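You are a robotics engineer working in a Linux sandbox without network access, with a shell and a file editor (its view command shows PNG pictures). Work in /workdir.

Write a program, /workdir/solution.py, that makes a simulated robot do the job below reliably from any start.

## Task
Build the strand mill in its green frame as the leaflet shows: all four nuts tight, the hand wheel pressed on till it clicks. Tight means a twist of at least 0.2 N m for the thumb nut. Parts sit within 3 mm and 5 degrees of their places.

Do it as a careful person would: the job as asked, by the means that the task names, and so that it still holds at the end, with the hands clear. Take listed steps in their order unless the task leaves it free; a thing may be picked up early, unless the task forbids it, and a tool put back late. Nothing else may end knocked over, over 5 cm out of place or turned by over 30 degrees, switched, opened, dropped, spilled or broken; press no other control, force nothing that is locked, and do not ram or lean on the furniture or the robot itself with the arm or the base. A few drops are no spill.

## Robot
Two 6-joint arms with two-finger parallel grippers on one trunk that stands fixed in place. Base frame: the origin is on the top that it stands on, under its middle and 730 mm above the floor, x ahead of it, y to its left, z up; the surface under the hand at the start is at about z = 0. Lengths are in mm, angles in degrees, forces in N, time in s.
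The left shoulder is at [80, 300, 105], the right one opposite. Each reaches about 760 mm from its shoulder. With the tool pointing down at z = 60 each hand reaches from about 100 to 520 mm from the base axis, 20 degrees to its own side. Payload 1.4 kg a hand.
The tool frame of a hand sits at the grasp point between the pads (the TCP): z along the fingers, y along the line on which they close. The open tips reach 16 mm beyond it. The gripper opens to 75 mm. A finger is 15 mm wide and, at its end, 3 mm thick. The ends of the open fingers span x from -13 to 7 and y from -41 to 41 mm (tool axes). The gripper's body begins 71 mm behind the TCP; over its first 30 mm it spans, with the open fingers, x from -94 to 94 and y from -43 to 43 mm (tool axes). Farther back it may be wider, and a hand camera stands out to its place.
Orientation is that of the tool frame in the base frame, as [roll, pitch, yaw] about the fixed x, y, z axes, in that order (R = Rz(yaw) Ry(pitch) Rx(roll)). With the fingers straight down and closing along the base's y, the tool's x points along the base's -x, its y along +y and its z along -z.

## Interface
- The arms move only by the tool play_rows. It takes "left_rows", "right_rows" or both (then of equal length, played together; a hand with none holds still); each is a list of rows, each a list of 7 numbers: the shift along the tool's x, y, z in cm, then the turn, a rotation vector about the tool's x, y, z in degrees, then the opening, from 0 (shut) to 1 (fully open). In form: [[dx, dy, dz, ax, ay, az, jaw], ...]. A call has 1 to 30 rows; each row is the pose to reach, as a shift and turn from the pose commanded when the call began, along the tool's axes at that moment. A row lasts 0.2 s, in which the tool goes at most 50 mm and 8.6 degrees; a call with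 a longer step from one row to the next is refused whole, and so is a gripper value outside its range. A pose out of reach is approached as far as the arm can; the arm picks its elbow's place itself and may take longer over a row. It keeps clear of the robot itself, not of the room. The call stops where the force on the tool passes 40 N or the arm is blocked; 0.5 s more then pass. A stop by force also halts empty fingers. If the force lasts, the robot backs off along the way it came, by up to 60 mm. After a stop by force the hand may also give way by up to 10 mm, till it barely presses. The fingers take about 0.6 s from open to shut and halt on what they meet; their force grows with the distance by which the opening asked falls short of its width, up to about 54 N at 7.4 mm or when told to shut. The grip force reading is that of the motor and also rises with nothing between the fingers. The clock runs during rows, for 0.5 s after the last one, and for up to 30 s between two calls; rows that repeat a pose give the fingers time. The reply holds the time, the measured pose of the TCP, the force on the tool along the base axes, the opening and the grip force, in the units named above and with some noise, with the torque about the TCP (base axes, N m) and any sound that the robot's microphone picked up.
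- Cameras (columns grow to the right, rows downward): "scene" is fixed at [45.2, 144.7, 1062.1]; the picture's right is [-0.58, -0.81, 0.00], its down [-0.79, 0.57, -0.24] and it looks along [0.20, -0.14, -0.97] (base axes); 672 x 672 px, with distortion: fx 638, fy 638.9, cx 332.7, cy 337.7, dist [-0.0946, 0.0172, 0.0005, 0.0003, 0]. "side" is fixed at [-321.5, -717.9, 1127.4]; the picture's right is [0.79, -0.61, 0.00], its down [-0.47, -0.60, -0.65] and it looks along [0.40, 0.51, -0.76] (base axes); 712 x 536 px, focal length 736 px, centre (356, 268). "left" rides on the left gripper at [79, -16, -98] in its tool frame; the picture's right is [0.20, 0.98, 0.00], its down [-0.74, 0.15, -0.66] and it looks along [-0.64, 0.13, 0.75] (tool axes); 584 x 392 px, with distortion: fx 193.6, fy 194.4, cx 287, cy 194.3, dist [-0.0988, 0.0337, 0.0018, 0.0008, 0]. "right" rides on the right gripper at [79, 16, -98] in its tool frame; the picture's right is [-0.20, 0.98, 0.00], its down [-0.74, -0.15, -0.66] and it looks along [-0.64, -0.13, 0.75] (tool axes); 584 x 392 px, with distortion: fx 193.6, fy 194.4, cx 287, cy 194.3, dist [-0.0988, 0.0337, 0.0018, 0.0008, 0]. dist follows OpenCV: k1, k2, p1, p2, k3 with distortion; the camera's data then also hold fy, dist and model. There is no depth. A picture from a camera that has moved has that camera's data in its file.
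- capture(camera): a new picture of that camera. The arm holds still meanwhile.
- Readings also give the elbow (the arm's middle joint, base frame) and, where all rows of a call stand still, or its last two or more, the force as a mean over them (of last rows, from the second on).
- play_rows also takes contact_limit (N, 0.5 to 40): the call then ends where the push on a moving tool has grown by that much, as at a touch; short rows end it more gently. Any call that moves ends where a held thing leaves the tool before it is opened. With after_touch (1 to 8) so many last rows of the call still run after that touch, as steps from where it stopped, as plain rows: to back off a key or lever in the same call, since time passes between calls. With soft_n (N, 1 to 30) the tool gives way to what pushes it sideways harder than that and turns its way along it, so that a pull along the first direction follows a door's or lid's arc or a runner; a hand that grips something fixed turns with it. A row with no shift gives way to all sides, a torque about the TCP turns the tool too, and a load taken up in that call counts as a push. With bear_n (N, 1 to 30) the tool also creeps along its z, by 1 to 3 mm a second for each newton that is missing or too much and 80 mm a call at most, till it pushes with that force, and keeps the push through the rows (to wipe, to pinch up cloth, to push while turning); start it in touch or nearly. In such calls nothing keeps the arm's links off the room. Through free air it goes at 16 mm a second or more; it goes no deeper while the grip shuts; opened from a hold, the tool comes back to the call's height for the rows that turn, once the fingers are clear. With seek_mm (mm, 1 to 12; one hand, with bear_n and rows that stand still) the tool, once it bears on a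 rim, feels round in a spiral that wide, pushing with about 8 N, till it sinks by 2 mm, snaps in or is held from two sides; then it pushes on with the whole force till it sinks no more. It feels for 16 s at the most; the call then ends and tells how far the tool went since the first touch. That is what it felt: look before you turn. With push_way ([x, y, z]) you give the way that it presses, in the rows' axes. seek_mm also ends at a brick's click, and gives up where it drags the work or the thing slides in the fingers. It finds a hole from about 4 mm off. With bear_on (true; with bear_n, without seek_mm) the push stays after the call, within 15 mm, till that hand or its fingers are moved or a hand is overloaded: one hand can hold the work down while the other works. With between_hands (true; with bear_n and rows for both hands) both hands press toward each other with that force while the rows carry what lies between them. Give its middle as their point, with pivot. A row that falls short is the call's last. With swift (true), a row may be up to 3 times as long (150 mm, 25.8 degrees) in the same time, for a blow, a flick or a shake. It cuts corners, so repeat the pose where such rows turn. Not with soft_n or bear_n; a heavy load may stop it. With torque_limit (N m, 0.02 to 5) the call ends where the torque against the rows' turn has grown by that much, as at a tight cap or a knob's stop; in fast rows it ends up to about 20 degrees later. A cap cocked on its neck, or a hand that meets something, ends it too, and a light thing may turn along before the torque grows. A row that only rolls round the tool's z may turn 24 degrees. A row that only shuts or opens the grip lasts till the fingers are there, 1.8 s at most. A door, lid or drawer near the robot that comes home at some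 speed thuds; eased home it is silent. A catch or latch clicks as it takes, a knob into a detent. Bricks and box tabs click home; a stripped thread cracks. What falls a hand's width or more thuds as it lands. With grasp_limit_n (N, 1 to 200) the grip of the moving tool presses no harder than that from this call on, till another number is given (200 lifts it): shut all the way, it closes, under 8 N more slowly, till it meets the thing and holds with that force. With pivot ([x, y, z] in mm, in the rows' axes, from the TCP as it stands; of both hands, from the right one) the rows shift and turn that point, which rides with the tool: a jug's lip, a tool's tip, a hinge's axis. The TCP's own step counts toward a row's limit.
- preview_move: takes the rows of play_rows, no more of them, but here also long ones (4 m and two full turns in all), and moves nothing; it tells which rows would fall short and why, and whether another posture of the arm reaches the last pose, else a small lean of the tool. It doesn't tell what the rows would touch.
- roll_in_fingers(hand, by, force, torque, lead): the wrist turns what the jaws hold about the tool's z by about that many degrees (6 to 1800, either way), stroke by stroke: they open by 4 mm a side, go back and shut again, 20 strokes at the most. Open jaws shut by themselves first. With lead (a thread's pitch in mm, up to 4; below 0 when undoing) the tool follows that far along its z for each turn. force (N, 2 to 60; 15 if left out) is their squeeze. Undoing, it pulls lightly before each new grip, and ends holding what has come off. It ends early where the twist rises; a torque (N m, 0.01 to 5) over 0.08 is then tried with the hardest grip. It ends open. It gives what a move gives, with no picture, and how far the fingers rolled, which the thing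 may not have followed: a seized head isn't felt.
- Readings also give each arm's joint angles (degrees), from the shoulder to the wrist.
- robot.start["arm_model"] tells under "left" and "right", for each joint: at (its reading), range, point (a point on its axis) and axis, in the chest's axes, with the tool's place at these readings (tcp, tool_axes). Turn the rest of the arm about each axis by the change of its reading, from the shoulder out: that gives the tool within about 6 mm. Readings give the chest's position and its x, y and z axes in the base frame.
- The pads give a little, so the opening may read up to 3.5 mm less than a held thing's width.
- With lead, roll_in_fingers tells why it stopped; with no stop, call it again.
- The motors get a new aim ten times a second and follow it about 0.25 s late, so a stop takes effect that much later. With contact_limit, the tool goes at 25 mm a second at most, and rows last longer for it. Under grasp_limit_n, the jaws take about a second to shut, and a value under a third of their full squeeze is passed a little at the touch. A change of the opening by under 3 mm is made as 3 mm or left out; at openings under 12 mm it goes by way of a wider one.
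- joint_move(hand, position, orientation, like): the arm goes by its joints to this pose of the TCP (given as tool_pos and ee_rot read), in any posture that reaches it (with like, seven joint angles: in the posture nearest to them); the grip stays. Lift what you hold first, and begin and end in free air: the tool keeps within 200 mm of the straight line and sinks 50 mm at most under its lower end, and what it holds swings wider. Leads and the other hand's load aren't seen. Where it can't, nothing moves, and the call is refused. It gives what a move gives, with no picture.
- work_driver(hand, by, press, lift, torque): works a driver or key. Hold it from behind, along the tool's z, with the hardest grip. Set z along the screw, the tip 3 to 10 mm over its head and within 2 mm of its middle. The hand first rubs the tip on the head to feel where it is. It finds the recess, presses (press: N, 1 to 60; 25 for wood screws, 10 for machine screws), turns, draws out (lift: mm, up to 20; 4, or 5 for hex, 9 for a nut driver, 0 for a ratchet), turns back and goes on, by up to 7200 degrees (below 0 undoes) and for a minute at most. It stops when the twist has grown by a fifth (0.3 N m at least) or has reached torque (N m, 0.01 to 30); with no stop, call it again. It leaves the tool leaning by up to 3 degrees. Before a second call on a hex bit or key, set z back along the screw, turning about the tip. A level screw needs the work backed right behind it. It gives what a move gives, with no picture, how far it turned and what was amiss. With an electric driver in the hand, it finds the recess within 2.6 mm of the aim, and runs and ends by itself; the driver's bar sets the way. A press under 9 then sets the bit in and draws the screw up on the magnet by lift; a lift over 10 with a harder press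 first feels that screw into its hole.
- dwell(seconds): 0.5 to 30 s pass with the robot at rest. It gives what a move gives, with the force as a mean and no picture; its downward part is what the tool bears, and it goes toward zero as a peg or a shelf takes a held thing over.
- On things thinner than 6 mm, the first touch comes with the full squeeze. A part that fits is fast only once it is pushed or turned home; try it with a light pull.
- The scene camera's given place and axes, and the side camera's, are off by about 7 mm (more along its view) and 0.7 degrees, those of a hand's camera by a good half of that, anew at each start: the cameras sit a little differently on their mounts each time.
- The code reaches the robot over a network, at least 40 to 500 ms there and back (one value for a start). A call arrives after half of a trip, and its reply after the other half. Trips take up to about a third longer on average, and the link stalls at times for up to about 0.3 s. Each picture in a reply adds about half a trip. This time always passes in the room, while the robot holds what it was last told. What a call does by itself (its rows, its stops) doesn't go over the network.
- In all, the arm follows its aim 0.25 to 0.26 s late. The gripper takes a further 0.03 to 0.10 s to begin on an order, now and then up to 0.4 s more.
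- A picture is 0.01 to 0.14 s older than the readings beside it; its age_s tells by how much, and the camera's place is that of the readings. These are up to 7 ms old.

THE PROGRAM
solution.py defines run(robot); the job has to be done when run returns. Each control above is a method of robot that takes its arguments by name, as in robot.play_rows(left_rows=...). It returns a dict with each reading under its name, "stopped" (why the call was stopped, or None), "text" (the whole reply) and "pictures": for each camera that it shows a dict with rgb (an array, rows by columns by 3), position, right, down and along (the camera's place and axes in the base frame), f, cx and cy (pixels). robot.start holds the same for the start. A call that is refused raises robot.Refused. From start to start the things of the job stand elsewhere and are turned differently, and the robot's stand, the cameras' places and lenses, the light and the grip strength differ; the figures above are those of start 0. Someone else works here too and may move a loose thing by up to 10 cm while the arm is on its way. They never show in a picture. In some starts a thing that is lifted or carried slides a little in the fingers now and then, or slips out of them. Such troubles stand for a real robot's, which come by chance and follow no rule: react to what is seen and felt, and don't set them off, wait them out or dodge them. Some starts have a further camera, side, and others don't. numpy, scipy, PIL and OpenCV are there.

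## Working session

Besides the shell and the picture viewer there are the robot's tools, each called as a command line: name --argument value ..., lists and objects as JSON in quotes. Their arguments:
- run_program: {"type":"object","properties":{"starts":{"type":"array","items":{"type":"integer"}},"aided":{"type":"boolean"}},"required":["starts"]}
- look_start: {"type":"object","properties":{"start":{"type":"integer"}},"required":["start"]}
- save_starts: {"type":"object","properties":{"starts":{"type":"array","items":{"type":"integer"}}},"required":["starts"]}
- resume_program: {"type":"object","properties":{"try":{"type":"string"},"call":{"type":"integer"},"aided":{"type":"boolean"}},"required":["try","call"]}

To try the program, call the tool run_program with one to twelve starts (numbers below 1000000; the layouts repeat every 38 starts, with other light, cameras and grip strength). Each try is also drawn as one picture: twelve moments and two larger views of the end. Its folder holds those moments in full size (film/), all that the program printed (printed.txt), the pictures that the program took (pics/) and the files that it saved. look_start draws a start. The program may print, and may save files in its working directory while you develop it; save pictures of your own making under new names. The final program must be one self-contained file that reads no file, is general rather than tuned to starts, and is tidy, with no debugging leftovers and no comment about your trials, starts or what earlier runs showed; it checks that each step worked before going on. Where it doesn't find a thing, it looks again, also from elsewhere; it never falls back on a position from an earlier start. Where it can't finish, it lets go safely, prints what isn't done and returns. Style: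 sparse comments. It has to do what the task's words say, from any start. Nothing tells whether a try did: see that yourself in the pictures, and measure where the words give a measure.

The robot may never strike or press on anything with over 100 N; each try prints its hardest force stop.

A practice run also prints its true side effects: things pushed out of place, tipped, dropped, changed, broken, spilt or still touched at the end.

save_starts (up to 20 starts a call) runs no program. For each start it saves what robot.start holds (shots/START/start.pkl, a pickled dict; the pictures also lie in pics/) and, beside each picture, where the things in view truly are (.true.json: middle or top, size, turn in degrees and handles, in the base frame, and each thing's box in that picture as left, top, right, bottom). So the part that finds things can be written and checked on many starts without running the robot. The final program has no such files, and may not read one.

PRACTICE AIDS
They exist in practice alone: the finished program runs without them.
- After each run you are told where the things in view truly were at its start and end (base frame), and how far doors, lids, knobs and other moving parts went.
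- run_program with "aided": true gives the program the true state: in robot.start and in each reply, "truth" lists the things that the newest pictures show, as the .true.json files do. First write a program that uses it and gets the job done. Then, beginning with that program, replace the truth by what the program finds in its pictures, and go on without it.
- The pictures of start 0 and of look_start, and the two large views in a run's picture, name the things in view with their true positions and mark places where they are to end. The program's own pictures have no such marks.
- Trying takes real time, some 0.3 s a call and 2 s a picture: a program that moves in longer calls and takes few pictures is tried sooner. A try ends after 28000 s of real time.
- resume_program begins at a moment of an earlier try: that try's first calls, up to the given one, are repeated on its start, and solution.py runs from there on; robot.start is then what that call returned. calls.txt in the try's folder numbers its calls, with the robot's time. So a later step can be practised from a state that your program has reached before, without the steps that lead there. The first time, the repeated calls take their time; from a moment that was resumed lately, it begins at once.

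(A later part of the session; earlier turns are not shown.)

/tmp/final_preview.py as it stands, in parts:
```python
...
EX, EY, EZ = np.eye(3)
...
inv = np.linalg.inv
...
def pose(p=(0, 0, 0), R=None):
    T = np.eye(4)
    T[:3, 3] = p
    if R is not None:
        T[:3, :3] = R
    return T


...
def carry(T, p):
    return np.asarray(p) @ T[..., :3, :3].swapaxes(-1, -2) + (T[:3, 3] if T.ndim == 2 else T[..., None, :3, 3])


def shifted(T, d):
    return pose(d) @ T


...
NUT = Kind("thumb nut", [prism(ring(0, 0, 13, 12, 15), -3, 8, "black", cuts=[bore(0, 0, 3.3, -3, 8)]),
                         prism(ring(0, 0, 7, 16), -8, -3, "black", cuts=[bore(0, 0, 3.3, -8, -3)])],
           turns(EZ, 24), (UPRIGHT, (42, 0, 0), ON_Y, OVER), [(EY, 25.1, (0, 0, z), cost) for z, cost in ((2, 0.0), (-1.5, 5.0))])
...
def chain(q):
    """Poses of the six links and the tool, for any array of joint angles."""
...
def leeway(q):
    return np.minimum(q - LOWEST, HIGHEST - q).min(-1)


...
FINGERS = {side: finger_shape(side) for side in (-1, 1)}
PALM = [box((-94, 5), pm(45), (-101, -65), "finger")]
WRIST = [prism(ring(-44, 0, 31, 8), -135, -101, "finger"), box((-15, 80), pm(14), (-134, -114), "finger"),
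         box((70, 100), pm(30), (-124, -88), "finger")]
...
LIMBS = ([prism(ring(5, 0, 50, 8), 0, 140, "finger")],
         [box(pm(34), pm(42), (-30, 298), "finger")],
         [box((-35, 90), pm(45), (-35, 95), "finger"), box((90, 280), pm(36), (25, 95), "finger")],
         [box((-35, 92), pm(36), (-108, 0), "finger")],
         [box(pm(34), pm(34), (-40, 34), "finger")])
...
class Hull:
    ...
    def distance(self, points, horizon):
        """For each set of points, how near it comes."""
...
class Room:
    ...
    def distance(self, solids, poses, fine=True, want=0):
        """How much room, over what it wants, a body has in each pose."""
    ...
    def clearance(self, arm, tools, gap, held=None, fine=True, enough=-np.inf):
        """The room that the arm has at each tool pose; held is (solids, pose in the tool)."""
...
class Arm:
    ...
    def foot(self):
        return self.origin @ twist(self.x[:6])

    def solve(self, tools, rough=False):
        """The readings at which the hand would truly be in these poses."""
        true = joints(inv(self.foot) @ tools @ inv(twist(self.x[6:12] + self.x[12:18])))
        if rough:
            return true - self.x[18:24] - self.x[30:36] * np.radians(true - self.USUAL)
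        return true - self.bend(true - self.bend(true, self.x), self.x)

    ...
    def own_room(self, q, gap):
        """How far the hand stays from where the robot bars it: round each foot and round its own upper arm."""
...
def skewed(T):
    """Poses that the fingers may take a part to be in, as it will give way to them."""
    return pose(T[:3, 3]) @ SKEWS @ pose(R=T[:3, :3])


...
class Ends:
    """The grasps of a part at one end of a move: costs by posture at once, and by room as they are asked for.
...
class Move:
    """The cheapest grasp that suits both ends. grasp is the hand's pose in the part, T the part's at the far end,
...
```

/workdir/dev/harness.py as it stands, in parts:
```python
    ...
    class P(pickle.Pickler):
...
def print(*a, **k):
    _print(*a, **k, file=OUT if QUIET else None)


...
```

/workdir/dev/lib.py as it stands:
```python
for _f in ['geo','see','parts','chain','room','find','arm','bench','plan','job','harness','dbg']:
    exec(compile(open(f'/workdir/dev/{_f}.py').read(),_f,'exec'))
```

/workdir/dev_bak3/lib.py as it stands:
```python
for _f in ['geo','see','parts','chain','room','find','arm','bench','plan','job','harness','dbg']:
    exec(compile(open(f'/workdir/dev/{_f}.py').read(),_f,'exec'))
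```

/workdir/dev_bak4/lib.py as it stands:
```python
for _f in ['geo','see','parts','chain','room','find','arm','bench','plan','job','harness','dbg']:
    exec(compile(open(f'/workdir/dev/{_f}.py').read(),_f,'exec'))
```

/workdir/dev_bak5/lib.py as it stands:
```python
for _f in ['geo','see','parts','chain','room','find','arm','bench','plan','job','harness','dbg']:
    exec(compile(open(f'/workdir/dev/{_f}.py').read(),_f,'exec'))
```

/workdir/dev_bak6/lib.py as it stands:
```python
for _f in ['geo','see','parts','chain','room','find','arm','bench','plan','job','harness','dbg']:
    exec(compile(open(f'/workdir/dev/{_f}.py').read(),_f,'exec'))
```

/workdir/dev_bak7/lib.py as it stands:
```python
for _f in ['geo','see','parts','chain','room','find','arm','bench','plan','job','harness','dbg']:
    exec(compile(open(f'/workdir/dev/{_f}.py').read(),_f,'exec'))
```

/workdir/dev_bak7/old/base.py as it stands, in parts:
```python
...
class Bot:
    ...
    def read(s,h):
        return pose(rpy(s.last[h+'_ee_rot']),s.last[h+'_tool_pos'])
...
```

```bash
cd /workdir/dev; cat dbg.py; grep "^#" ../runs/038_start1003/out.txt | tail -5; sed -n 655,690p ../runs/038_start1003/out.txt | cut -c1-220; sed -n '/-266.12 -329.31/,/-159.05/p' ../runs/030_start15/out.txt | cut -c1-170 | grep -v "review\|recognise\|locate"
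```

```text
import pickle,glob,json,sys,time
from mont import mont,label
np.set_printoptions(precision=2,suppress=True,linewidth=200)
class Run:
    def __init__(s,run,st=''):
        s.dir=sorted(glob.glob(f'/workdir/runs/{int(run):03d}_start{st}' if st!='' else f'/workdir/runs/{int(run):03d}_*')+glob.glob(f'/workdir/runs/{int(run):03d}_start{st}_*'))[0]
        log,s.notes,s.check=pickle.load(open(s.dir+'/log.pkl','rb'))
        s.log={n:(name,k,r) for n,name,k,r in log}
    def pic(s,n,cam=None):
        ps=s.log[n][2]['pictures'];p=ps[cam] if cam else list(ps.values())[0]
        return dict(p,rgb=cv2.imdecode(p['rgb'],cv2.IMREAD_UNCHANGED))
    def pics(s,a=1,b=1e9): return [n for n,(name,k,r) in s.log.items() if r['pictures'] and a<=n<=b]
    def job(s,n): return thaw(s.check[n][1])
    def draw(s,n,sc=1,crop=None,tags=None,centre=None,dots=True):
        im=cv2.resize(s.pic(n)['rgb'][...,::-1],None,fx=sc,fy=sc,interpolation=cv2.INTER_CUBIC);allp=[];names=[]
        last={}
        for m,tag,uv,tr,ms,T in s.notes:
            if m==n and (tags is None or any(t in tag for t in tags)): last[tag]=uv,tr,ms
        for tag,(uv,tr,ms) in last.items():
            if 'frame' not in tag or len(last)==1: allp.append(uv)
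            names.append(tag)
            for p,t,m in zip((uv+.5)*sc-.5,tr,ms):
                col=(255,0,0) if t<.03 else (0,0,255) if abs(m)>1 else (0,255,255)
                if dots:cv2.circle(im,tuple(int(x) for x in p*16),9,col,-1,cv2.LINE_AA,4)
        if crop:
            w,h=(crop,crop) if np.isscalar(crop) else crop
            if centre is not None:c=np.array(centre)*sc
            elif allp:p=np.vstack(allp);c=(p.min(0)+p.max(0))/2*sc
            else:c=np.array(im.shape[1::-1])/2
            x=int(np.clip(c[0]-w//2,0,max(0,im.shape[1]-w)));y=int(np.clip(c[1]-h//2,0,max(0,im.shape[0]-h)))
            im=im[y:y+h,x:x+w]
        return label(im,f'{n} '+','.join(names))
def readT(r,h):
    return pose(r[h+'_tool_pos'],Rotation.from_euler('xyz',r[h+'_ee_rot'],degrees=True).as_matrix())
def draw(shot,raw,items,sc=2,crop=None,tag=''):
    im=cv2.resize(raw[...,::-1],None,fx=sc,fy=sc,interpolation=cv2.INTER_CUBIC)
    allp=[]
    for o,T in items:
        uv=shot.pixels(carry(T,o.points));allp.append(uv)
        tr=getattr(o,'trust',np.ones(len(uv)));ms=o.miss(shot,T) if hasattr(o,'found') else 0*tr
        for p,t,m in zip((uv+.5)*sc-.5,tr,ms):
            col=(255,0,0) if t<.03 else (0,0,255) if abs(m)>1 else (0,255,255)
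            cv2.circle(im,tuple(int(x) for x in p*16),10,col,-1,cv2.LINE_AA,4)
    if crop:
        p=np.vstack(allp);c=((p.min(0)+p.max(0))/2*sc).astype(int) if len(p) else shot.size*sc//2
        x=int(np.clip(c[0]-crop//2,0,max(0,im.shape[1]-crop)));y=int(np.clip(c[1]-crop//2,0,max(0,im.shape[0]-crop)))
        im=im[y:y+crop,x:x+crop]
    return label(im,tag)
# 847 done t=1654
# 851 done t=1682
# 855 done t=1711
# 859 done t=1740
# 863 done t=1769
  check back right thumb nut 0.80 a0.80 n77 [-0.21 -0.01  0.24] 817
# 817 done t=1468
plan thumb nut [-266.53 -331.35    8.  ] right None 55 0.0
  recognise 822 [('thumb', '0.57/39', '1.0'), ('thumb', '0.57/24', '1.0'), ('space', '0.12/0', '1.0')]
  locate thumb nut 0.57 a0.90 n50 s1.1 True 822 [ 0.41 -0.12 -0.59] [-0.75  0.04  2.47  0.16  0.28  0.05]
  review thumb nut [-263.14 -336.23    8.  ] 0.40
# 822 done t=1489
>> TROUBLE 822 there is no way to take a thumb nut
  recognise 825 [('thumb', '0.60/42', '1.0'), ('thumb', '0.59/39', '1.0'), ('thumb', '0.57/30', '0.7')]
  recognise 827 [('thumb', '0.59/39 0.70/51', '1.0'), ('thumb', '0.72/47 0.59/39', '1.0'), ('thumb', '0.71/47 0.59/35', '1.0')]
  locate thumb nut 0.70 a0.92 n56 s0.2 True 827 [ 0.01  0.14 -0.01] [ 0.01 -0.1   0.04 -0.05 -0.11  0.01]
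  review thumb nut [-262.   -335.01    8.  ] 0.26
# 827 done t=1516
>> TROUBLE 827 there is no way to take a thumb nut
  recognise 829 [('thumb', '0.58/45', '1.0'), ('thumb', '0.57/40', '1.0'), ('thumb', '0.47/28', '-1.0')]
  recognise 831 [('thumb', '0.58/45 0.84/51', '1.0'), ('thumb', '0.84/51 0.58/44', '1.0'), ('thumb', '0.57/40 0.84/46', '1.0')]
  locate thumb nut 0.83 a0.92 n54 s0.4 True 831 [-0.07 -0.02 -0.09] [-0.06 -0.1   0.37 -0.05 -0.02  0.  ]
  review thumb nut [-261.52 -335.05    8.  ] 0.31
# 831 done t=1542
nudge inf inf
>> TROUBLE 831 there is no way to take a thumb nut
  recognise 833 [('thumb', '0.60/46', '1.0'), ('thumb', '0.56/33', '1.0'), ('thumb', '0.48/28', '-1.0')]
  recognise 835 [('thumb', '0.75/55 0.60/46', '1.0'), ('thumb', '0.60/46 0.75/55', '1.0'), ('thumb', '0.75/50 0.59/42', '1.0')]
  locate thumb nut 0.75 a0.93 n60 s0.4 True 835 [0.06 0.17 0.12] [ 0.05 -0.07 -0.33 -0.07 -0.06  0.02]
  review thumb nut [-262.18 -335.1     8.  ] 0.30
  review hand wheel [ -99.17 -157.39   24.5 ] 0.22
# 835 done t=1570
nudge inf inf
>> TROUBLE 835 there is no way to take a thumb nut
  recognise 837 [('thumb', '0.57/39', '1.0'), ('thumb', '0.56/36', '1.0'), ('thumb', '0.48/28', '-1.0')]
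  recognise 839 [('thumb', '0.56/36 0.74/54', '1.0'), ('thumb', '0.74/54 0.56/36', '1.0'), ('thumb', '0.57/39 0.74/49', '1.0')]
  locate thumb nut 0.74 a0.92 n59 s0.1 True 839 [0.02 0.05 0.02] [ 0.03 -0.03 -0.06 -0.02 -0.04  0.  ]
  review thumb nut [-262.2  -335.11    8.  ] 0.31
  review hand wheel [ -96.13 -176.23   24.5 ] 0.31
# 839 done t=1599
nudge inf inf
  spot thumb nut [-266.12 -329.31    8.  ] m36 s0.88 h0.85 27
part thumb nut [-266.12 -329.31    8.  ] 18 1.0 0.88 0.85 27
  spot thumb nut [  13.69 -126.56    8.  ] m10 s0.37 h0.30 27
  spot brass block [-179.77  402.62   13.  ] m41 s0.81 h0.35 30
part brass block [-179.77  402.62   13.  ] 135 1.0 0.81 0.35 30
plan brass block [-179.77  402.62   13.  ] left lower left brass block 7 9.0
# 36 done t=84
plan brass block [-183.25  404.06   13.  ] left lower left brass block 8 9.0
  gap 18.4 18.8 54.8
  grip 0.85 n122 s0.9 51 [ 0.18  0.08 -0.31  0.04 -0.21  0.03] free 0.86 n123 [ 0.32  0.08 -0.41  0.07 -0.5   0.06]
  frame left 0.89 n371 s1.5 True 58 [-0.51 -1.15  0.56 -0.11  0.19 -0.09]
  grip 0.71 n97 s0.4 58 [ 0.02 -0.03 -0.2   0.05 -0.01  0.02] free 0.71 n97 [ 0.07 -0.04 -0.26  0.09 -0.02  0.04]
  hover 99 [-0.71 -0.21  0.77 -0.18  0.07 -0.02] -> [ 1.59 -1.08 -0.92  0.24  0.21  0.11]
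  frame left 0.89 n390 s0.7 True 61 [ 0.01 -0.17 -0.01  0.02  0.04 -0.03]
  grip 0.70 n92 s0.3 61 [ 0.07  0.01 -0.03  0.01  0.    0.05] free 0.71 n93 [ 0.09 -0.01 -0.05  0.03 -0.01  0.1 ]
  hover 88 [ 0.05 -0.34  0.05 -0.2   0.05  0.12] -> [-0.06 -0.28  0.03  0.19  0.05 -0.2 ]
  press 84.0 lag [ 0.3  -0.21 -0.28] force [ 1.8 -1.2  1.3] 62
  press 81.5 lag [-0.29 -0.28 -0.59] force [ 1.  -2.   0.9] 63
  press 79.0 lag [-0.26 -0.38 -1.19] force [ 2.6 -0.7  0.9] 64
  press 76.5 lag [-0.06 -0.25 -0.5 ] force [2.4 0.  0.4] 65
lower left brass block left felt [-0.12 -0.    0.  ] 65
  press 65.4 lag [-0.47 -0.18 -0.66] force [ 2.8 -1.7  1.2] 66
  press 57.8 lag [-0.51 -0.2  -0.59] force [ 2.  -1.3  0.7] 67
  press 50.1 lag [-0.63 -0.41 -1.03] force [ 2.4 -1.5  0.3] 68
  press 42.5 lag [-0.56 -0.42 -0.86] force [ 2.4 -1.9 -0.3] 69
  press 34.9 lag [-0.71 -0.53 -0.88] force [ 1.1 -1.5 -0.4] 70
  press 27.2 lag [-0.44 -0.28 -1.19] force [1.7 0.1 0.7] 71
  press 19.6 lag [-0.38 -0.29 -1.8 ] force [-0.7  0.3  0.8] 72
  press 12.0 lag [-0.61 -0.4  -1.23] force [ 0.3 -1.2  0.4] 73
  frame left 0.86 n406 s0.7 True 76 [-0.2  -0.14 -0.15  0.01 -0.08 -0.06]
  check lower left brass block 0.44 a0.68 n26 [-0.03  0.26 -1.11] 76
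# 76 done t=128
plan brass block [-72.3  159.07  13.  ] left None 24 0.0
# 112 done t=136
plan brass block [-72.84 159.34  13.  ] left None 24 0.0
  gap 18.4 18.8 55.0
  grip 0.73 n107 s0.8 157 [-0.3  -0.05 -0.45  0.07 -0.02 -0.07] free 0.73 n107 [-0.23 -0.06 -0.55  0.09 -0.05 -0.12]
  grip 0.75 n109 s0.5 162 [-0.16  0.05  0.43  0.01 -0.03  0.02] free 0.76 n110 [-0.29  0.09  0.6   0.03  0.    0.04]
>> set down brass block [ 67.15 223.81] -5 169
# 172 done t=167
plan brass block [ 67.15 223.81  13.  ] left lower right brass block 8 21.0
# 174 done t=171
plan brass block [ 66.97 224.8   13.  ] left lower right brass block 8 21.0
  gap 18.4 18.8 55.1
  grip 0.69 n94 s1.5 184 [-0.34  0.15  0.31 -0.24  0.01  0.04] free 0.71 n95 [-0.48  0.14  0.51 -0.39  0.07  0.04]
  frame left 0.79 n348 s2.5 True 188 [ 0.81 -1.16 -0.46  0.11  0.08  0.14]
  grip 0.75 n95 s0.8 188 [-0.21 -0.02  0.24 -0.12  0.04  0.05] free 0.76 n95 [-0.3  -0.05  0.36 -0.24  0.11  0.13]
  hover 99 [ 0.5   0.41 -0.44 -0.28  0.3  -0.03] -> [-1.25 -0.34 -0.05  0.34  0.38 -0.09]
  frame left 0.78 n356 s0.5 True 191 [ 0.01 -0.09 -0.01 -0.04 -0.01  0.03]
  grip 0.67 n74 s0.7 191 [ 0.01 -0.01 -0.09 -0.13  0.08  0.05] free 0.69 n76 [-0.01 -0.06 -0.12 -0.28  0.18  0.08]
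  hover 88 [ 0.42 -0.38  0.4  -0.21  0.04 -0.1 ] -> [-0.38 -0.01 -0.61  0.38  0.13  0.05]
  press 84.0 lag [ 0.01 -0.   -0.31] force [ 2.2 -2.   0.5] 192
  press 81.5 lag [-0.75  0.2  -0.41] force [ 1.3 -1.1 -0.1] 193
  press 79.0 lag [-1.63 -0.05 -0.02] force [ 1.9 -2.9  1.7] 194
  press 76.5 lag [-1.21  0.15  0.19] force [ 2.7 -2.1  0.3] 195
lower right brass block left felt [0.61 0.01 0.  ] 195
  press 65.1 lag [-0.33 -0.06  0.13] force [ 1.8 -2.2  0.1] 196
  press 57.3 lag [-0.41 -0.08  0.37] force [ 1.9 -1.5  0.7] 197
  press 49.4 lag [-0.49  0.11  0.31] force [ 0.9 -2.1  1. ] 198
  press 41.6 lag [-0.72  0.08 -0.15] force [ 1.7 -2.   0.2] 199
  press 33.7 lag [-0.5   0.16 -0.91] force [ 0.7 -0.7  0.2] 200
  press 25.9 lag [-0.32  0.2  -0.07] force [ 0.3 -0.3  1.2] 201
  press 18.0 lag [-0.37  0.21 -1.16] force [0.5 0.3 1. ] 202
  frame left 0.73 n361 s0.5 True 205 [ 0.15  0.03 -0.04  0.01  0.05 -0.02]
  check lower right brass block 0.57 a0.72 n34 [-0.06 -0.01 -0.82] 205
# 205 done t=212
plan steel roller [-82.38 335.15  25.  ] left None 18 0.0
  holder 0.58 a0.78 n404 s1.3 True [1.01 1.01 0.2 ]
# 371 done t=240
plan steel roller [-81.36 336.31  25.  ] left None 18 0.0
  holder 0.52 a0.77 n450 s0.9 True [ 0.02 -0.08  0.1 ]
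  holder 0.49 a0.77 n440 s1.0 True [ 0.27 -0.03 -0.07]
  holder 0.52 a0.77 n439 s0.6 True [ 0.19 -0.06 -0.1 ]
  gap 29.2 30 54.9
  grip 0.48 n148 s0.7 539 [-0.15 -0.12 -0.36  0.02 -0.03  0.01] free 0.48 n147 [-0.15 -0.13 -0.37  0.01 -0.04  0.02]
  grip 0.56 n171 s0.4 541 [-0.03  0.06  0.06 -0.01 -0.05  0.02] free 0.56 n172 [-0.04  0.06  0.07 -0.01 -0.06  0.02]
>> set down steel roller [ 67.15 223.81] -5 550
# 553 done t=294
plan steel roller [ 67.15 223.81  15.  ] left steel roller 6 6.0
# 555 done t=298
plan steel roller [ 66.37 222.13  15.  ] left steel roller 6 6.0
  gap 29.2 30 55.0
  grip 0.67 n160 s0.9 568 [-0.21 -0.16 -0.05  0.   -0.01 -0.04] free 0.67 n160 [-0.2  -0.17 -0.06  0.   -0.   -0.04]
  frame left 0.83 n267 s0.8 True 573 [ 0.57 -0.19 -0.12 -0.01  0.04 -0.1 ]
  grip 0.74 n163 s0.3 573 [-0.04 -0.02  0.02  0.01  0.06  0.02] free 0.74 n163 [-0.03 -0.02  0.01  0.    0.07  0.02]
  hover 86 [ 0.68  0.15  0.02 -0.06  0.36 -0.17] -> [ 0.57  0.43 -0.45  0.36 -0.06  0.25]
  frame left 0.83 n268 s0.5 True 576 [-0.04 -0.13 -0.05  0.02 -0.01  0.03]
  grip 0.77 n171 s0.2 576 [ 0.02 -0.01 -0.04  0.01  0.01  0.03] free 0.77 n171 [ 0.03 -0.02 -0.04  0.01  0.01  0.04]
  hover 76 [ 0.23  0.1   0.78 -0.24  0.15 -0.06] -> [ 0.43 -0.89 -0.53  0.02 -0.21  0.04]
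  frame left 0.76 n399 s1.4 True 579 [-0.06 -0.56  0.2   0.05  0.13  0.05]
  grip 0.65 n96 s0.3 579 [-0.1  -0.02  0.11  0.02 -0.04  0.05] free 0.64 n96 [-0.12 -0.03  0.12  0.03 -0.08  0.07]
  hover 20 [ 0.36 -0.2  -0.09 -0.3   0.11 -0.08] -> [-0.18 -0.28  0.09  0.09 -0.23  0.03]
  press 16.0 lag [-0.38 -0.3  -0.72] force [ 0.1 -0.2 -3.4] 580
  press 13.5 lag [-1.   -0.17 -1.12] force [ 0.  -0.4 -1.7] 581
  press 11.0 lag [-0.97  0.04 -0.83] force [ 0.5 -0.1 -3.5] 582
  press 8.5 lag [-0.03 -0.57 -0.2 ] force [ 1.5  0.6 -3.4] 583
steel roller left felt [-0.83  0.39  0.  ] 583
  press 6.0 lag [-0.41 -0.14 -1.43] force [-0.6  0.  -2.3] 584
  frame left 0.73 n317 s1.6 True 587 [ 0.68  0.23 -0.12 -0.09  0.03 -0.08]
  check steel roller 0.65 a0.75 n107 [-0.14 -0.24 -0.66] 587
# 587 done t=339
plan spacer block [-121.48   31.72   15.5 ] left left spacer block 5 0.0
# 590 done t=344
plan spacer block [-120.53   36.53   15.5 ] left left spacer block 5 0.0
  gap 18.2 18.8 54.8
  grip 0.91 n139 s1.4 607 [ 0.7  -0.11 -0.19  0.22 -0.04 -0.02] free 0.91 n140 [ 0.82 -0.1  -0.32  0.31 -0.13 -0.01]
  frame left 0.84 n314 s2.7 True 679 [-0.7   0.91  0.12 -0.11 -0.03 -0.2 ]
  grip 0.63 n89 s0.5 679 [ 0.13  0.03 -0.1   0.07 -0.09  0.04] free 0.64 n90 [ 0.25  0.02 -0.21  0.13 -0.24  0.08]
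  hover 73 [-1.21  0.8  -0.18  0.03 -0.28  0.15] -> [ 1.75  1.77  0.24  0.06 -0.5  -0.03]
  frame left 0.83 n332 s1.4 True 682 [ 0.13 -0.21  0.2   0.08  0.06  0.03]
  grip 0.72 n96 s0.5 682 [ 0.07 -0.   -0.07  0.06 -0.09  0.04] free 0.72 n97 [ 0.14 -0.   -0.1   0.1  -0.22  0.08]
  hover 62 [ 0.25 -0.21  0.18  0.06 -0.01  0.2 ] -> [-0.52 -0.42 -0.16 -0.16 -0.07 -0.35]
  press 58.0 lag [ 0.16  0.42 -0.15] force [0.2 0.2 0.6] 683
  press 55.5 lag [ 0.3   0.58 -0.36] force [0.6 0.3 0.6] 684
  press 53.0 lag [0.06 0.29 0.02] force [ 1.1 -0.3  1.4] 685
  press 50.5 lag [-0.07  0.2  -0.09] force [ 1.  -1.2  0.6] 686
left spacer block left felt [0.33 0.33 0.  ] 686
  press 40.0 lag [0.2  0.35 0.33] force [ 2.2 -0.7  1.5] 687
  press 33.0 lag [ 0.12  0.38 -0.18] force [ 1.7 -0.1  1. ] 688
  press 26.0 lag [-0.06  0.51 -0.  ] force [ 3.3 -1.5  2. ] 689
  press 19.0 lag [-0.16  0.25  0.48] force [ 2.6 -1.1  1.4] 690
  press 12.0 lag [-0.05  0.07 -0.24] force [ 2.5 -1.7  1. ] 691
  press 5.0 lag [-0.08  0.49  0.15] force [ 2.3 -0.6  0.7] 692
  press -2.0 lag [-0.07  0.31 -0.96] force [ 3.  -0.8  6.1] 693
  frame left 0.80 n354 s0.3 True 696 [-0.03 -0.12  0.09 -0.    0.01  0.  ]
  check left spacer block 0.64 a0.79 n47 [ 0.01 -0.12 -0.76] 696
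# 696 done t=393
plan spacer block [ 84.44 -49.52  15.5 ] left None 27 0.0
# 739 done t=406
plan spacer block [ 86.35 -45.9   15.5 ] left None 27 0.0
  gap 28.1 29.0 54.7
  grip 0.84 n133 s1.2 813 [ 0.1  -0.17  0.49  0.12 -0.07 -0.07] free 0.84 n135 [ 0.07 -0.17  0.52  0.2  -0.05 -0.12]
  grip 0.88 n143 s0.3 816 [-0.04 -0.03  0.12  0.03 -0.02 -0.04] free 0.87 n142 [-0.1  -0.02  0.18  0.04  0.01 -0.06]
>> set down spacer block [ 67.15 223.81] -3 823
# 826 done t=450
plan spacer block [ 67.15 223.81  15.5 ] left right spacer block 3 3.0
# 828 done t=453
plan spacer block [ 66.14 224.29  15.5 ] left right spacer block 3 3.0
  gap 18.2 18.8 55.1
  grip 0.91 n137 s0.8 838 [-0.59 -0.03  0.09 -0.07  0.08  0.04] free 0.92 n137 [-0.68 -0.04  0.13 -0.11  0.24  0.06]
  frame left 0.71 n246 s1.4 True 842 [ 0.26 -0.46  0.04 -0.01 -0.02  0.11]
  grip 0.85 n127 s0.4 842 [ 0.01  0.    0.18 -0.07  0.03 -0.  ] free 0.85 n126 [-0.02 -0.    0.2  -0.1   0.07 -0.01]
  hover 73 [ 0.23 -0.75  0.56  0.13  0.21  0.16] -> [-0.23 -0.81 -0.83  0.08  0.17 -0.32]
  frame left 0.70 n256 s1.2 True 844 [ 0.14 -0.23 -0.25  0.    0.01  0.04]
  grip 0.85 n112 s0.3 844 [-0.09 -0.01 -0.02 -0.06  0.01  0.  ] free 0.85 n113 [-0.1  -0.02 -0.03 -0.11  0.04  0.01]
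  hover 62 [ 0.48  0.17 -0.19  0.02  0.12  0.17] -> [-0.68 -0.01 -0.09  0.09  0.13 -0.23]
< truncated lines 236-329 >
... 1046 [ 0.1  -0.43 -0.05  0.04 -0.    0.02]
  grip 0.54 n72 s1.0 1046 [-0.21 -0.11  0.14  0.06 -0.05  0.15] free 0.56 n77 [-0.2  -0.2  -0.04  0.11 -0.3   0.3 ]
  hover 33 [ 0.42  0.06  0.07 -0.13  0.13 -0.4 ] -> [-0.03 -0.14 -0.43 -0.03  0.03  0.18]
  frame left 0.83 n213 s0.7 True 1051 [ 0.09 -0.06  0.15  0.    0.02 -0.  ]
  grip 0.62 n80 s0.7 1051 [-0.12  0.01  0.35  0.03  0.1   0.1 ] free 0.64 n78 [-0.12  0.04  0.35  0.04  0.1   0.11]
  hover 24 [-0.07 -0.28 -0.3   0.06 -0.12  0.05] -> [ 0.13  0.03 -0.17 -0.02 -0.08 -0.14]
  press 20.0 lag [ 0.09  0.02 -0.34] force [ 2.7 -0.8  0.6] 1052
  press 17.5 lag [ 0.42 -0.08 -0.65] force [ 1.  -0.8  1. ] 1053
  press 15.0 lag [ 0.44  0.21 -0.26] force [ 1.7 -1.4  0.7] 1054
  press 12.5 lag [0.52 0.4  0.12] force [ 1.5 -0.6  0.8] 1055
left clamp bar left felt [-0.17 -0.46  0.  ] 1055
  press 3.5 lag [ 0.37 -0.53 -0.12] force [ 2.  -1.   0.2] 1056
  press -2.0 lag [ 0.06 -0.22 -2.92] force [0.1 0.2 9.8] 1057
  frame left 0.82 n190 s0.8 True 1060 [ 0.04 -0.12  0.21  0.04 -0.04  0.02]
  check left clamp bar 0.57 a0.77 n76 [ 0.18 -0.5  -0.75] 1060
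# 1060 done t=644
plan clamp bar [  29.43 -155.68   18.  ] left right clamp bar 6 6.0
  holder 0.67 a0.81 n253 s0.9 True [0.24 0.23 0.3 ]
# 1062 done t=648
plan clamp bar [  29.45 -155.51   18.  ] left right clamp bar 6 6.0
  holder 0.54 a0.62 n247 s0.9 True [-0.7  -0.95 -0.34]
  holder 0.55 a0.62 n251 s1.5 True [0.6  0.38 0.04]
  holder 0.65 a0.71 n337 s1.1 True [0.22 0.16 0.25]
  gap 17.0 18 55.1
  grip 0.48 n64 s1.2 1073 [-0.23 -0.07  0.02  0.01 -0.34  0.02] free 0.50 n67 [-0.39 -0.05  0.17  0.01 -0.79  0.07]
  frame left 0.83 n222 s1.1 True 1077 [ 0.06 -0.3   0.31 -0.01 -0.06  0.04]
  grip 0.65 n76 s0.6 1077 [-0.16  0.03  0.34 -0.01  0.11 -0.03] free 0.66 n83 [-0.28 -0.14 -0.1   0.28 -1.61  0.38]
  hover 33 [-0.17 -0.36  0.92 -0.05  0.11  0.05] -> [ 0.85 -0.39 -1.3   0.11  0.17 -0.08]
  frame left 0.86 n210 s1.2 True 1080 [-0.21  0.12  0.07 -0.03 -0.05  0.01]
  grip 0.69 n77 s0.5 1080 [ 0.02  0.04 -0.1   0.    0.13 -0.02] free 0.69 n78 [ 0.08  0.03 -0.22  0.02  0.22 -0.04]
  hover 24 [ 0.18  0.39  0.46 -0.25  0.34  0.13] -> [-0.37  0.91 -0.18  0.27  0.43 -0.04]
  press 20.0 lag [ 0.31 -0.49  0.71] force [ 1.8 -1.5  1. ] 1081
  press 17.5 lag [ 0.28 -0.44 -0.  ] force [ 1.2 -0.9  1.3] 1082
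  press 15.0 lag [ 0.4  -0.38 -0.31] force [ 1.  -2.6  0.6] 1083
  press 12.5 lag [ 0.48 -0.09 -0.03] force [ 1.6 -1.2  1. ] 1084
right clamp bar left felt [-0.2  -0.34  0.  ] 1084
  press 6.0 lag [0.18 0.12 0.03] force [ 3.3 -2.5  0.6] 1085
  frame left 0.91 n194 s1.0 True 1088 [-0.22  0.11  0.01 -0.04 -0.04 -0.09]
  check right clamp bar 0.69 a0.82 n85 [-0.26 -0.07 -1.07] 1088
# 1088 done t=676
plan thumb nut [  51.5  -267.43    8.  ] left back left thumb nut 4 0.0
# 1090 done t=682
plan thumb nut [  52.45 -268.28    8.  ] left back left thumb nut 4 0.0
  gap 24.6 25.1 54.9
  grip 1.00 n84 s1.1 1102 [ 0.79 -0.13 -0.15  0.03 -0.11  0.  ] free 1.02 n85 [ 0.96 -0.19 -0.35  0.05 -0.17  0.  ]
  frame left 0.85 n73 s0.4 True 1107 [-0.12  0.03  0.08  0.   -0.03 -0.01]
  grip 0.79 n68 s0.2 1107 [-0.01 -0.02  0.03  0.01 -0.03 -0.  ] free 0.78 n68 [-0.03 -0.02  0.05  0.03 -0.06 -0.01]
  hover 27 [-0.02  0.54  0.04 -0.33  0.09 -0.08] -> [ 0.1   0.66 -0.21  0.27 -0.03  0.09]
  frame left 0.87 n79 s1.3 True 1109 [ 0.01  0.31  0.06 -0.02  0.04  0.03]
  grip 0.80 n64 s0.3 1109 [ 0.1  -0.04 -0.16  0.01 -0.05 -0.  ] free 0.78 n64 [ 0.18 -0.07 -0.25  0.02 -0.09 -0.01]
  hover 16 [-0.45 -0.36  0.27 -0.31  0.13 -0.02] -> [ 0.46  0.06 -0.13  0.3   0.04  0.04]
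  press 12.0 lag [-0.08  0.03 -0.83] force [ 2.6 -0.2  1.7] 1110
  press 9.5 lag [-0.19 -0.04 -0.25] force [ 2.  -0.2  1.4] 1111
  press 7.0 lag [-0.02  0.42 -0.26] force [ 3.  -0.1  1. ] 1112
back left thumb nut left felt [-0.15 -0.45  0.  ] 1112
  press 3.5 lag [ 0.07 -0.09 -2.07] force [ 2.  -0.9  7.5] 1113
  press 5.5 lag [-0.17 -0.36 -0.36] force [-1.6  1.3 -0.2] 1114
# 1116 done t=712
stroke back left thumb nut left 19 lean 15
  frame left 0.91 n99 s1.6 True 1118 [ 0.09  0.48 -0.15 -0.   -0.16  0.07]
  check back left thumb nut 1.03 a0.94 n108 [-0.08 -0.35  0.5 ] 1118
  stroke 0 18 25.1 [-1.5 -0.2  0. ] [0.02 0.02 0.04] [0.11 0.48 4.46] 1124
  frame left 0.87 n211 s1.3 True 1125 [ 0.05 -0.57  0.22 -0.01  0.07 -0.04]
  stroke 1 18 24.8 [-3.3  0.3 -0.8] [-0.03 -0.1   0.03] [0.13 0.06 5.24] 1129
  stroke 2 18 24.8 [-2.2 -0.6  1.1] [ 0.05 -0.02  0.06] [0.13 0.15 4.77] 1133
  stroke 3 18 24.8 [-2.3  0.9  0.1] [-0.08  0.    0.06] [-0.07 -0.7   4.67] 1137
  stroke 4 18 24.8 [-3.2  0.9  0.3] [-0.05 -0.25  0.06] [-0.29 -1.08  4.38] 1141
  stroke 5 18 24.8 [-1.2 -0.3  0.1] [-0.06  0.07  0.05] [-0.06 -0.32  4.74] 1145
  stroke 6 18 24.6 [-2.4  0.6  0.3] [-0.06  0.01  0.03] [-0.24 -0.5   5.02] 1149
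  stroke 7 18 24.6 [-2.  -1.2  0.8] [ 0.08 -0.04  0.04] [ 0.22 -0.34  4.69] 1153
  stroke 8 18 24.6 [-2.7  0.3  0.2] [0.04 0.   0.08] [-0.04  0.25  4.43] 1157
  stroke 9 18 24.4 [-2.3 -0.3  0.2] [-0.05 -0.12  0.04] [ 0.03 -0.21  4.85] 1161
  stroke 10 18 23.9 [-0.8  0.8  0. ] [-0.05 -0.02  0.03] [-0.25 -0.75  4.44] 1165
  stroke 11 18 23.5 [-0.9 -0.3  0. ] [-0.2   0.37  0.06] [ 0.13 -0.77  4.65] 1169
  stroke 12 18 23.5 [-0.6  0.6  1.9] [-0.23  0.22  0.04] [-0.54 -0.62  5.02] 1173
  stroke 13 18 23.5 [-2.8 -0.2  0.1] [0.06 0.2  0.04] [0.25 0.25 4.64] 1177
  stroke 14 18 23.5 [-2.   1.3  0.2] [-0.06 -0.08  0.02] [0.04 0.29 4.84] 1181
  stroke 15 18 23.5 [-2.9 -0.5 -0.4] [-0.15 -0.14  0.04] [ 0.05 -0.71  4.83] 1185
!stopped 1189 stopped in row 7 (left hand): the torque grew by the amount asked; the commanded pose is now the mea
  stroke 16 5 23.5 [-0.2  0.6  1.4] [-0.23  0.1  -0.08] [1.15 0.03 5.26] 1189
  twist 6 23.5 [-1.1 -0.3  5. ] [-0.1  -0.01  0.25] [0.97 0.16 4.85] 1190
  twist 7 23.5 [-1.3 -0.1  5.8] [-0.1   0.01  0.37] [0.86 0.   4.83] 1191
  twist 8 23.5 [ 0.6 -2.2  5.3] [ 0.22 -0.05  0.41] [ 0.77 -0.09  4.72] 1192
  twist 9 23.5 [-2.4  0.5  4.1] [0.   0.04 0.54] [ 0.54 -0.57  4.62] 1193
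  twist 10 23.7 [-1.3  0.4  4.5] [-0.11  0.12  0.53] [ 0.65 -1.6   4.63] 1194
tight after 16 strokes [0.21 0.33 0.37 0.5  0.49] idle 0.04 1194
  frame left 0.83 n143 s0.7 True 1197 [-0.11 -0.14  0.04  0.02 -0.08  0.02]
  check back left thumb nut 0.84 a0.82 n78 [-0.34 -0.19  0.05] 1197
# 1197 done t=927
plan thumb nut [93.4  50.16  8.  ] left front left thumb nut 5 0.0
# 1199 done t=931
plan thumb nut [94.52 47.72  8.  ] left front left thumb nut 5 0.0
>> TROUBLE 1201 the thumb nut is not where it was
plan thumb nut [ 102.56 -200.01    8.  ] left front left thumb nut 4 0.0
# 1203 done t=956
plan thumb nut [ 102.98 -200.85    8.  ] left front left thumb nut 5 0.0
  gap 23.9 25.1 54.5
  grip 0.69 n56 s1.5 1214 [-0.56 -0.22  0.87  0.03 -0.    0.  ] free 0.69 n54 [-0.81 -0.2   1.25  0.02  0.01  0.01]
  frame left 0.88 n206 s0.7 True 1218 [ 0.23 -0.13 -0.07 -0.01 -0.02  0.04]
  grip 0.91 n56 s0.7 1218 [-0.23 -0.11  0.22  0.02 -0.06  0.  ] free 0.92 n55 [-0.27 -0.13  0.27  0.03 -0.15  0.01]
  hover 27 [ 0.51 -0.34  0.81  0.21 -0.13 -0.16] -> [-0.13 -0.44 -1.18 -0.27 -0.15 -0.02]
  frame left 0.90 n228 s0.4 True 1222 [-0.01 -0.04 -0.07  0.01  0.03 -0.  ]
  grip 0.81 n50 s0.4 1222 [-0.04 -0.06  0.06  0.01 -0.07  0.  ] free 0.82 n51 [ 0.03 -0.09 -0.04  0.02 -0.17  0.01]
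  hover 16 [0.24 0.22 0.26 0.06 0.09 0.07] -> [-0.23  0.12 -0.17 -0.05  0.03 -0.14]
  press 12.0 lag [0.08 0.2  0.87] force [ 1.8 -0.5  1.4] 1223
  press 9.5 lag [-0.09  0.27  0.36] force [ 1.9 -0.1  1.4] 1224
  press 7.0 lag [-0.16  0.5   0.56] force [ 2.  -1.   0.9] 1225
front left thumb nut left felt [ 0.11 -0.25  0.  ] 1225
  press 3.5 lag [-0.31  0.05 -1.95] force [ 0.8 -0.6  8.5] 1226
  press 5.5 lag [-0.31  0.25 -0.05] force [-1.5  0.8  2.5] 1227
# 1229 done t=1002
stroke front left thumb nut left 19 lean 20
  frame left 0.91 n131 s1.2 True 1231 [-0.28  0.37 -0.16 -0.07 -0.04 -0.04]
  check front left thumb nut 0.90 a0.95 n94 [ 0.09 -0.33  0.46] 1231
  stroke 0 18 24.2 [-2.9  0.4  0.3] [-0.05 -0.21  0.06] [0.49 1.49 4.27] 1236
  frame left 0.92 n235 s1.2 True 1237 [-0.1  -0.5   0.19 -0.   -0.    0.04]
  stroke 1 18 23.7 [-2.   1.3 -0.5] [-0.06 -0.1   0.03] [-0.03  0.26  3.77] 1241
  stroke 2 18 23.5 [-0.3 -0.2  0.4] [0.02 0.13 0.05] [-0.11  0.15  4.24] 1245
  stroke 3 18 23.5 [ 1.1 -1.6  2.5] [0.06 0.1  0.05] [-0.02  0.68  4.16] 1249
  stroke 4 18 23.5 [-3.2  0.4  0.4] [-0.03 -0.13  0.03] [0.14 0.27 4.58] 1253
  stroke 5 18 23.5 [-2.8  1.   2.4] [-0.17 -0.06  0.04] [-0.02  0.37  4.54] 1257
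  stroke 6 18 23.5 [ 2.5 -1.8  6.5] [ 0.22  0.34 -0.03] [0.08 1.04 4.35] 1261
  stroke 7 18 23.5 [-1.8  1.2  0.8] [ 0.   -0.12  0.03] [-0.03  0.48  4.17] 1265
  stroke 8 18 23.5 [-0.9  0.4 -0.4] [0.06 0.13 0.05] [-0.02  0.34  4.26] 1269
  stroke 9 18 23.5 [ 1.9 -0.5  2.3] [-0.02  0.04 -0.02] [-0.43  0.48  4.25] 1273
  stroke 10 18 23.5 [-3.6  1.3  1.4] [-0.17 -0.29  0.05] [-0.03  0.27  4.45] 1277
  stroke 11 18 23.5 [-2.9  0.1 -0.6] [-0.02 -0.14  0.03] [-0.07  0.48  4.37] 1281
  stroke 12 18 23.5 [-3.1 -0.3  3.9] [0.14 0.24 0.04] [0.27 1.36 4.56] 1285
  stroke 13 18 23.5 [ 0.9 -1.1  5.7] [0.13 0.33 0.04] [-0.1   1.23  4.24] 1289
  stroke 14 18 23.5 [-1.9  0.   0.7] [0.17 0.23 0.01] [0.1  1.16 4.05] 1293
  stroke 15 18 23.5 [-2.7  0.5  1.9] [-0.07 -0.06  0.12] [-0.23  0.22  4.36] 1297
!stopped 1301 stopped in row 3 (left hand): the torque grew by the amount asked; the commanded pose is now the mea
  stroke 16 1 23.5 [-1.9  1.8  0.6] [ 0.26 -0.06 -0.11] [1.13 0.24 4.65] 1301
  twist 2 23.5 [ 0.4 -2.   2.9] [-0.1  -0.14  0.25] [0.9  0.33 4.52] 1302
  twist 3 23.5 [ 2.2 -1.6  5.8] [0.26 0.24 0.3 ] [ 0.48 -0.36  4.57] 1303
  twist 4 23.5 [-0.7 -0.9  3.6] [ 0.1  -0.14  0.54] [ 0.42 -0.59  4.31] 1304
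  twist 5 23.7 [-1.4  0.2  2.1] [-0.16 -0.08  0.55] [ 0.61 -0.35  4.16] 1305
tight after 16 strokes [0.   0.21 0.26 0.5  0.51] idle 0.04 1305
  frame left 0.96 n157 s0.4 True 1308 [-0.02  0.   -0.1  -0.02  0.04 -0.01]
  check front left thumb nut 0.83 a0.82 n65 [-0.1  -0.2   0.15] 1308
# 1308 done t=1410
plan thumb nut [94.52 47.72  8.  ] left front right thumb nut 11 0.0
>> forget thumb nut [94.52 47.72  8.  ] 1314
  spot thumb nut [114.84  93.62   8.  ] m65 s0.94 h0.87 1314
>> part thumb nut [114.84  93.62   8.  ] 12 1.0 0.94 0.87 1314
# 1314 done t=1425
# 1318 done t=1434
plan thumb nut [115.12  93.26   8.  ] left back right thumb nut 7 0.0
  gap 23.7 25.1 54.7
  grip 0.89 n79 s1.2 1332 [-0.66 -0.19  0.34  0.03 -0.01 -0.01] free 0.88 n79 [-0.8  -0.22  0.54  0.04 -0.03 -0.01]
  frame left 0.82 n78 s1.0 True 1336 [-0.14  0.35  0.02 -0.06 -0.06 -0.02]
  grip 0.71 n66 s0.3 1336 [ 0.04 -0.06  0.05 -0.01  0.01  0.01] free 0.71 n66 [ 0.03 -0.11  0.08 -0.03  0.    0.02]
  hover 27 [-0.3  -0.05  0.63 -0.36  0.31  0.1 ] -> [ 1.04  0.37 -0.42  0.4   0.21  0.09]
  frame left 0.87 n86 s1.1 True 1338 [-0.24 -0.   -0.   -0.   -0.05 -0.05]
  grip 0.73 n61 s0.3 1338 [-0.07  0.04  0.03 -0.02  0.03  0.  ] free 0.72 n61 [-0.13  0.05  0.1  -0.04  0.05  0.01]
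  hover 16 [-0.23 -0.32  0.28 -0.42  0.26  0.1 ] -> [ 0.64  0.03 -0.27  0.43  0.22  0.16]
  press 12.0 lag [-0.12 -0.1   0.22] force [ 2.7 -0.9  0.6] 1339
  press 9.5 lag [-0.25 -0.05  0.71] force [ 1.8 -1.3  1.1] 1340
  press 7.0 lag [-0.31 -0.11  0.31] force [ 2.  -2.1  1.6] 1341
back right thumb nut left felt [0.08 0.06 0.  ] 1341
  press 3.5 lag [-0.21 -0.07 -2.  ] force [ 0.7 -0.5  7.7] 1342
  press 5.5 lag [-0.32 -0.06 -0.2 ] force [-1.2  0.3  2.1] 1343
# 1345 done t=1470
stroke back right thumb nut left 19 lean 15
  frame left 0.94 n213 s1.3 True 1347 [ 0.17  0.1  -0.03  0.16 -0.03 -0.  ]
  check back right thumb nut 0.91 a0.88 n98 [-0.28 -0.15  0.63] 1347
  stroke 0 18 24.4 [-2.7  1.9 -0.1] [-0.02 -0.04  0.04] [-0.66  0.74  4.16] 1353
  frame left 0.80 n145 s1.6 True 1354 [-0.01  0.03  0.33  0.05  0.2   0.04]
  stroke 1 18 24.4 [-2.6  0.9  0.7] [ 0.03 -0.07  0.06] [-0.4   0.25  4.65] 1358
  stroke 2 18 24.2 [-1.9  0.7 -0.1] [0.13 0.18 0.1 ] [-0.38  0.24  4.64] 1362
  stroke 3 18 24.2 [-3.1  2.  -0.3] [-0.12 -0.17  0.03] [-1.03  0.08  4.95] 1366
  stroke 4 18 24.2 [ 2.1 -1.3  1.7] [0.21 0.2  0.05] [-0.32  0.53  4.96] 1370
  stroke 5 18 23.9 [-2.8  1.1  0.1] [-0.03 -0.03  0.07] [-0.51 -0.24  4.75] 1374
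  stroke 6 18 23.9 [-3.2  1.4 -0.9] [-0.07 -0.12  0.07] [-0.22  0.75  4.12] 1378
  stroke 7 18 23.5 [ 1.2 -0.3  3.8] [-0.18 -0.17  0.06] [-0.62  0.47  5.33] 1382
  stroke 8 18 23.5 [-2.1  1.2  0.4] [0.05 0.14 0.06] [-1.2  -0.75  4.44] 1386
  stroke 9 18 23.5 [-2.4  0.4 -0.1] [0.16 0.14 0.05] [-0.49  0.33  5.04] 1390
  stroke 10 18 23.5 [-4.   2.7 -0.4] [-0.16 -0.36  0.02] [-1.04 -0.76  5.16] 1394
  stroke 11 18 23.5 [-2.1  2.3  0.2] [0.08 0.18 0.07] [-0.81 -0.46  4.94] 1398
  stroke 12 18 23.5 [-1.1  0.9  0.7] [0.24 0.24 0.05] [-0.63  0.14  4.67] 1402
  stroke 13 18 23.5 [ 2.2 -0.5  5.6] [-0.05 -0.08  0.06] [-0.59  0.69  4.95] 1406
  stroke 14 18 23.5 [-2.8  0.8  0.8] [0.06 0.1  0.06] [-1.2  -0.94  4.25] 1410
  stroke 15 18 23.5 [-3.3  2.9  0.6] [-0.15 -0.13  0.12] [-0.8  -0.34  4.65] 1414
!stopped 1418 stopped in row 5 (left hand): the torque grew by the amount asked; the commanded pose is now the mea
  stroke 16 3 23.5 [-0.7  0.9  0.4] [ 0.11 -0.14 -0.06] [-0.44 -0.34  5.22] 1418
  twist 4 23.5 [ 2.1 -0.3  5.3] [-0.4   0.04  0.29] [-1.04 -0.65  5.11] 1419
  twist 5 23.5 [ 2.4 -0.5  5.3] [-0.22  0.06  0.39] [-1.33 -0.91  5.08] 1420
  twist 6 23.5 [ 1.2 -3.1  5.3] [ 0.25 -0.22  0.5 ] [-1.3  -0.77  5.27] 1421
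  twist 7 23.5 [-1.5  3.1  0.8] [-0.32  0.12  0.55] [-1.63 -1.32  5.05] 1422
tight after 16 strokes [0.   0.23 0.33 0.44 0.49] idle 0.06 1422
  frame left 0.78 n49 s1.5 True 1425 [-0.39  0.49  0.12 -0.05 -0.01  0.  ]
  check back right thumb nut 0.70 a0.84 n66 [-0.5  -0.12 -0.4 ] 1425
# 1425 done t=1698
plan thumb nut [-266.12 -329.31    8.  ] right None 23 0.0
# 1513 done t=1735
plan thumb nut [-262.61 -336.14    8.  ] right None 53 0.0
>> TROUBLE 2599 no free way for the right arm
plan thumb nut [-262.61 -336.14    8.  ] right None 65 0.0
# 3383 done t=2352
plan thumb nut [-262.71 -335.69    8.  ] right None 46 0.0
>> TROUBLE 3987 no free way for the right arm
plan thumb nut [-262.71 -335.69    8.  ] right None 58 0.0
# 4243 done t=2625
plan thumb nut [-262.99 -335.27    8.  ] right None 75 0.0
>> TROUBLE 5251 no free way for the right arm
plan thumb nut [-262.99 -335.27    8.  ] right None 87 0.0
# 5863 done t=3158
>> TROUBLE 6715 there is no way to take a thumb nut
# 6725 done t=3451
plan thumb nut [-262.81 -334.46    8.  ] right None 68 0.0
>> TROUBLE 6946 no free way for the right arm
# 6960 done t=3541
plan thumb nut [-262.33 -334.28    8.  ] right None 48 0.0
  gap 23.9 25.1 54.6
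  grip 0.68 n59 s1.0 7995 [-0.22  0.18  0.23 -0.03  0.01  0.  ] free 0.68 n58 [-0.2   0.23  0.2  -0.05  0.03  0.  ]
  grip 0.69 n59 s0.4 8006 [ 0.09  0.07 -0.05 -0.02  0.01  0.  ] free 0.70 n59 [ 0.18  0.11 -0.19 -0.04  0.03 -0.  ]
>> set down thumb nut [-159.05 -225.59] -5 8013
```

```bash
cd /workdir/dev; cat > n2.py <<'E'
exec(open('/workdir/dev/lib.py').read())
R=Run(38,1003);job=R.job(831)
part=[p for p in job.parts if p.kind is NUT and p.state=='loose'][0]
print(part.T[:3,3],job.squeeze,part.askew)
for arm in job.arms:
    print(arm.name,'rel',carry(inv(arm.foot),part.T[:3,3]),'offs',arm.x[18:24],arm.x[30:36],arm.parked)
    room=job.room(arm,[part])
    for skew in (0,1):
        e=Ends(arm,room,NUT,skewed(part.T) if skew else part.T)
        T=e.tools.reshape(-1,4,4);T=T[T[:,2,2]<-.2]
        q=arm.solve(T,rough=True);own=arm.own_room(q,25+room.play);lee=leeway(q)
        ok=lee>3.5
        print(skew,'finite',np.isfinite(e.costs).sum(),'best own',own[ok].max() if ok.any() else None)
        for k in np.argsort(-np.where(ok,own,-99))[:3]:
            cl=[room.distance(s,P[None],True)[0] for s,P in [(PALM,T[k]),(WRIST,T[k]),(FINGERS[1],T[k]@pose(EY*16)),(FINGERS[-1],T[k]@pose(-EY*16))]+[(LIMBS[j],arm.foot@chain(q[k])[j]) for j in (3,2)]]
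            print('   own %.1f lee %.0f'%(own[k],lee[k]),q[k],np.array(cl),room.clearance(arm,np.array([shifted(T[k],EZ*z) for z in (1.5,15,32)]),31))
        m=Move(part,None,e);print('   move',m.cost)
E
python3 n2.py
```

```text
[-261.52 -335.05    8.  ] 6.0 False
left rel [ -40.27 -476.8    11.71] offs [0.11 0.13 0.07 0.76 0.07 3.01] [ 0.24  0.76 -0.06 -0.2   0.14  0.01] [ 62.  -5. -25. -19.   0.   0.]
0 finite 22 best own 4.047411584154503
   own 4.0 lee 6 [-114.17   40.29    9.32  -66.51   49.82 -112.14] [-22.42  14.57 -18.64 -18.64  20.76 -26.79] [-30.83 -28.06 -32.14]
   own 4.0 lee 6 [-112.7    38.5     6.68  -60.07   42.36 -111.67] [ -6.94   6.15  -3.4   -3.4   20.34 -28.25] [-32.1  -31.22 -27.26]
   own 4.0 lee 4 [-115.28   42.6    11.65  -74.03   57.18 -113.83] [-37.41  -2.95 -33.44 -33.44  16.08 -29.29] [-36.91 -32.19 -25.32]
   move inf
1 finite 317 best own 4.425992200915914
   own 4.4 lee 5 [-114.42   43.07    3.59  -56.56   51.24 -113.12] [-28.11  14.76 -21.07 -15.25  24.   -28.56] [-31.18 -32.2  -33.83]
   own 4.4 lee 5 [-114.61   43.62    3.4   -56.43   52.47 -113.39] [-30.94  12.26 -23.49 -16.98  24.   -28.  ] [-30.44 -34.14 -31.98]
   own 4.4 lee 4 [-114.81   44.13    3.41  -56.7    53.79 -113.66] [-33.9    9.41 -26.12 -19.07  24.   -25.96] [-33.4  -33.41 -30.05]
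   move inf
right rel [-36.15 131.3   10.27] offs [ 0.43  0.78 -0.47 -1.47 -0.03  0.9 ] [ 0.1  -0.05  0.04 -0.09 -0.53 -0.06] [-62.  -5. -25. -19.   0.   0.]
0 finite 7 best own 5.458902184865536
   own 5.5 lee 6 [117.09  37.05  23.4   -7.81  -7.83   5.91] [-22.42   3.63 -18.64 -18.64 -11.03 -26.12] [-25.32 -25.82 -27.94]
   own 5.2 lee 5 [117.08  36.49  23.33  -7.17  -7.83   5.92] [-18.92   3.63 -15.14 -15.14  -7.54 -25.56] [-26.45 -25.27 -27.5 ]
   own 4.4 lee 10 [116.65  29.9   27.42 -12.23  -7.16   7.21] [-10.64   4.92  -3.4   -3.4   -7.79 -24.02] [-26.05 -24.85 -28.5 ]
   move inf
1 finite 115 best own 6.201527008227828
   own 6.2 lee 4 [115.46  39.39  21.73  -5.81  -4.37  14.42] [-32.76  -2.58 -18.26 -25.11 -18.06 -29.47] [-32.26 -35.09 -33.13]
   own 6.0 lee 5 [115.47  38.24  22.38  -6.58  -4.51  13.87] [-29.83  -2.31 -16.26 -22.52 -13.98 -31.39] [-31.88 -32.01 -34.68]
   own 5.9 lee 5 [115.54  37.2   22.97  -7.29  -4.76  13.11] [-27.05  -1.85 -14.64 -20.18 -13.47 -28.3 ] [-33.6  -31.   -31.33]
   move inf
```

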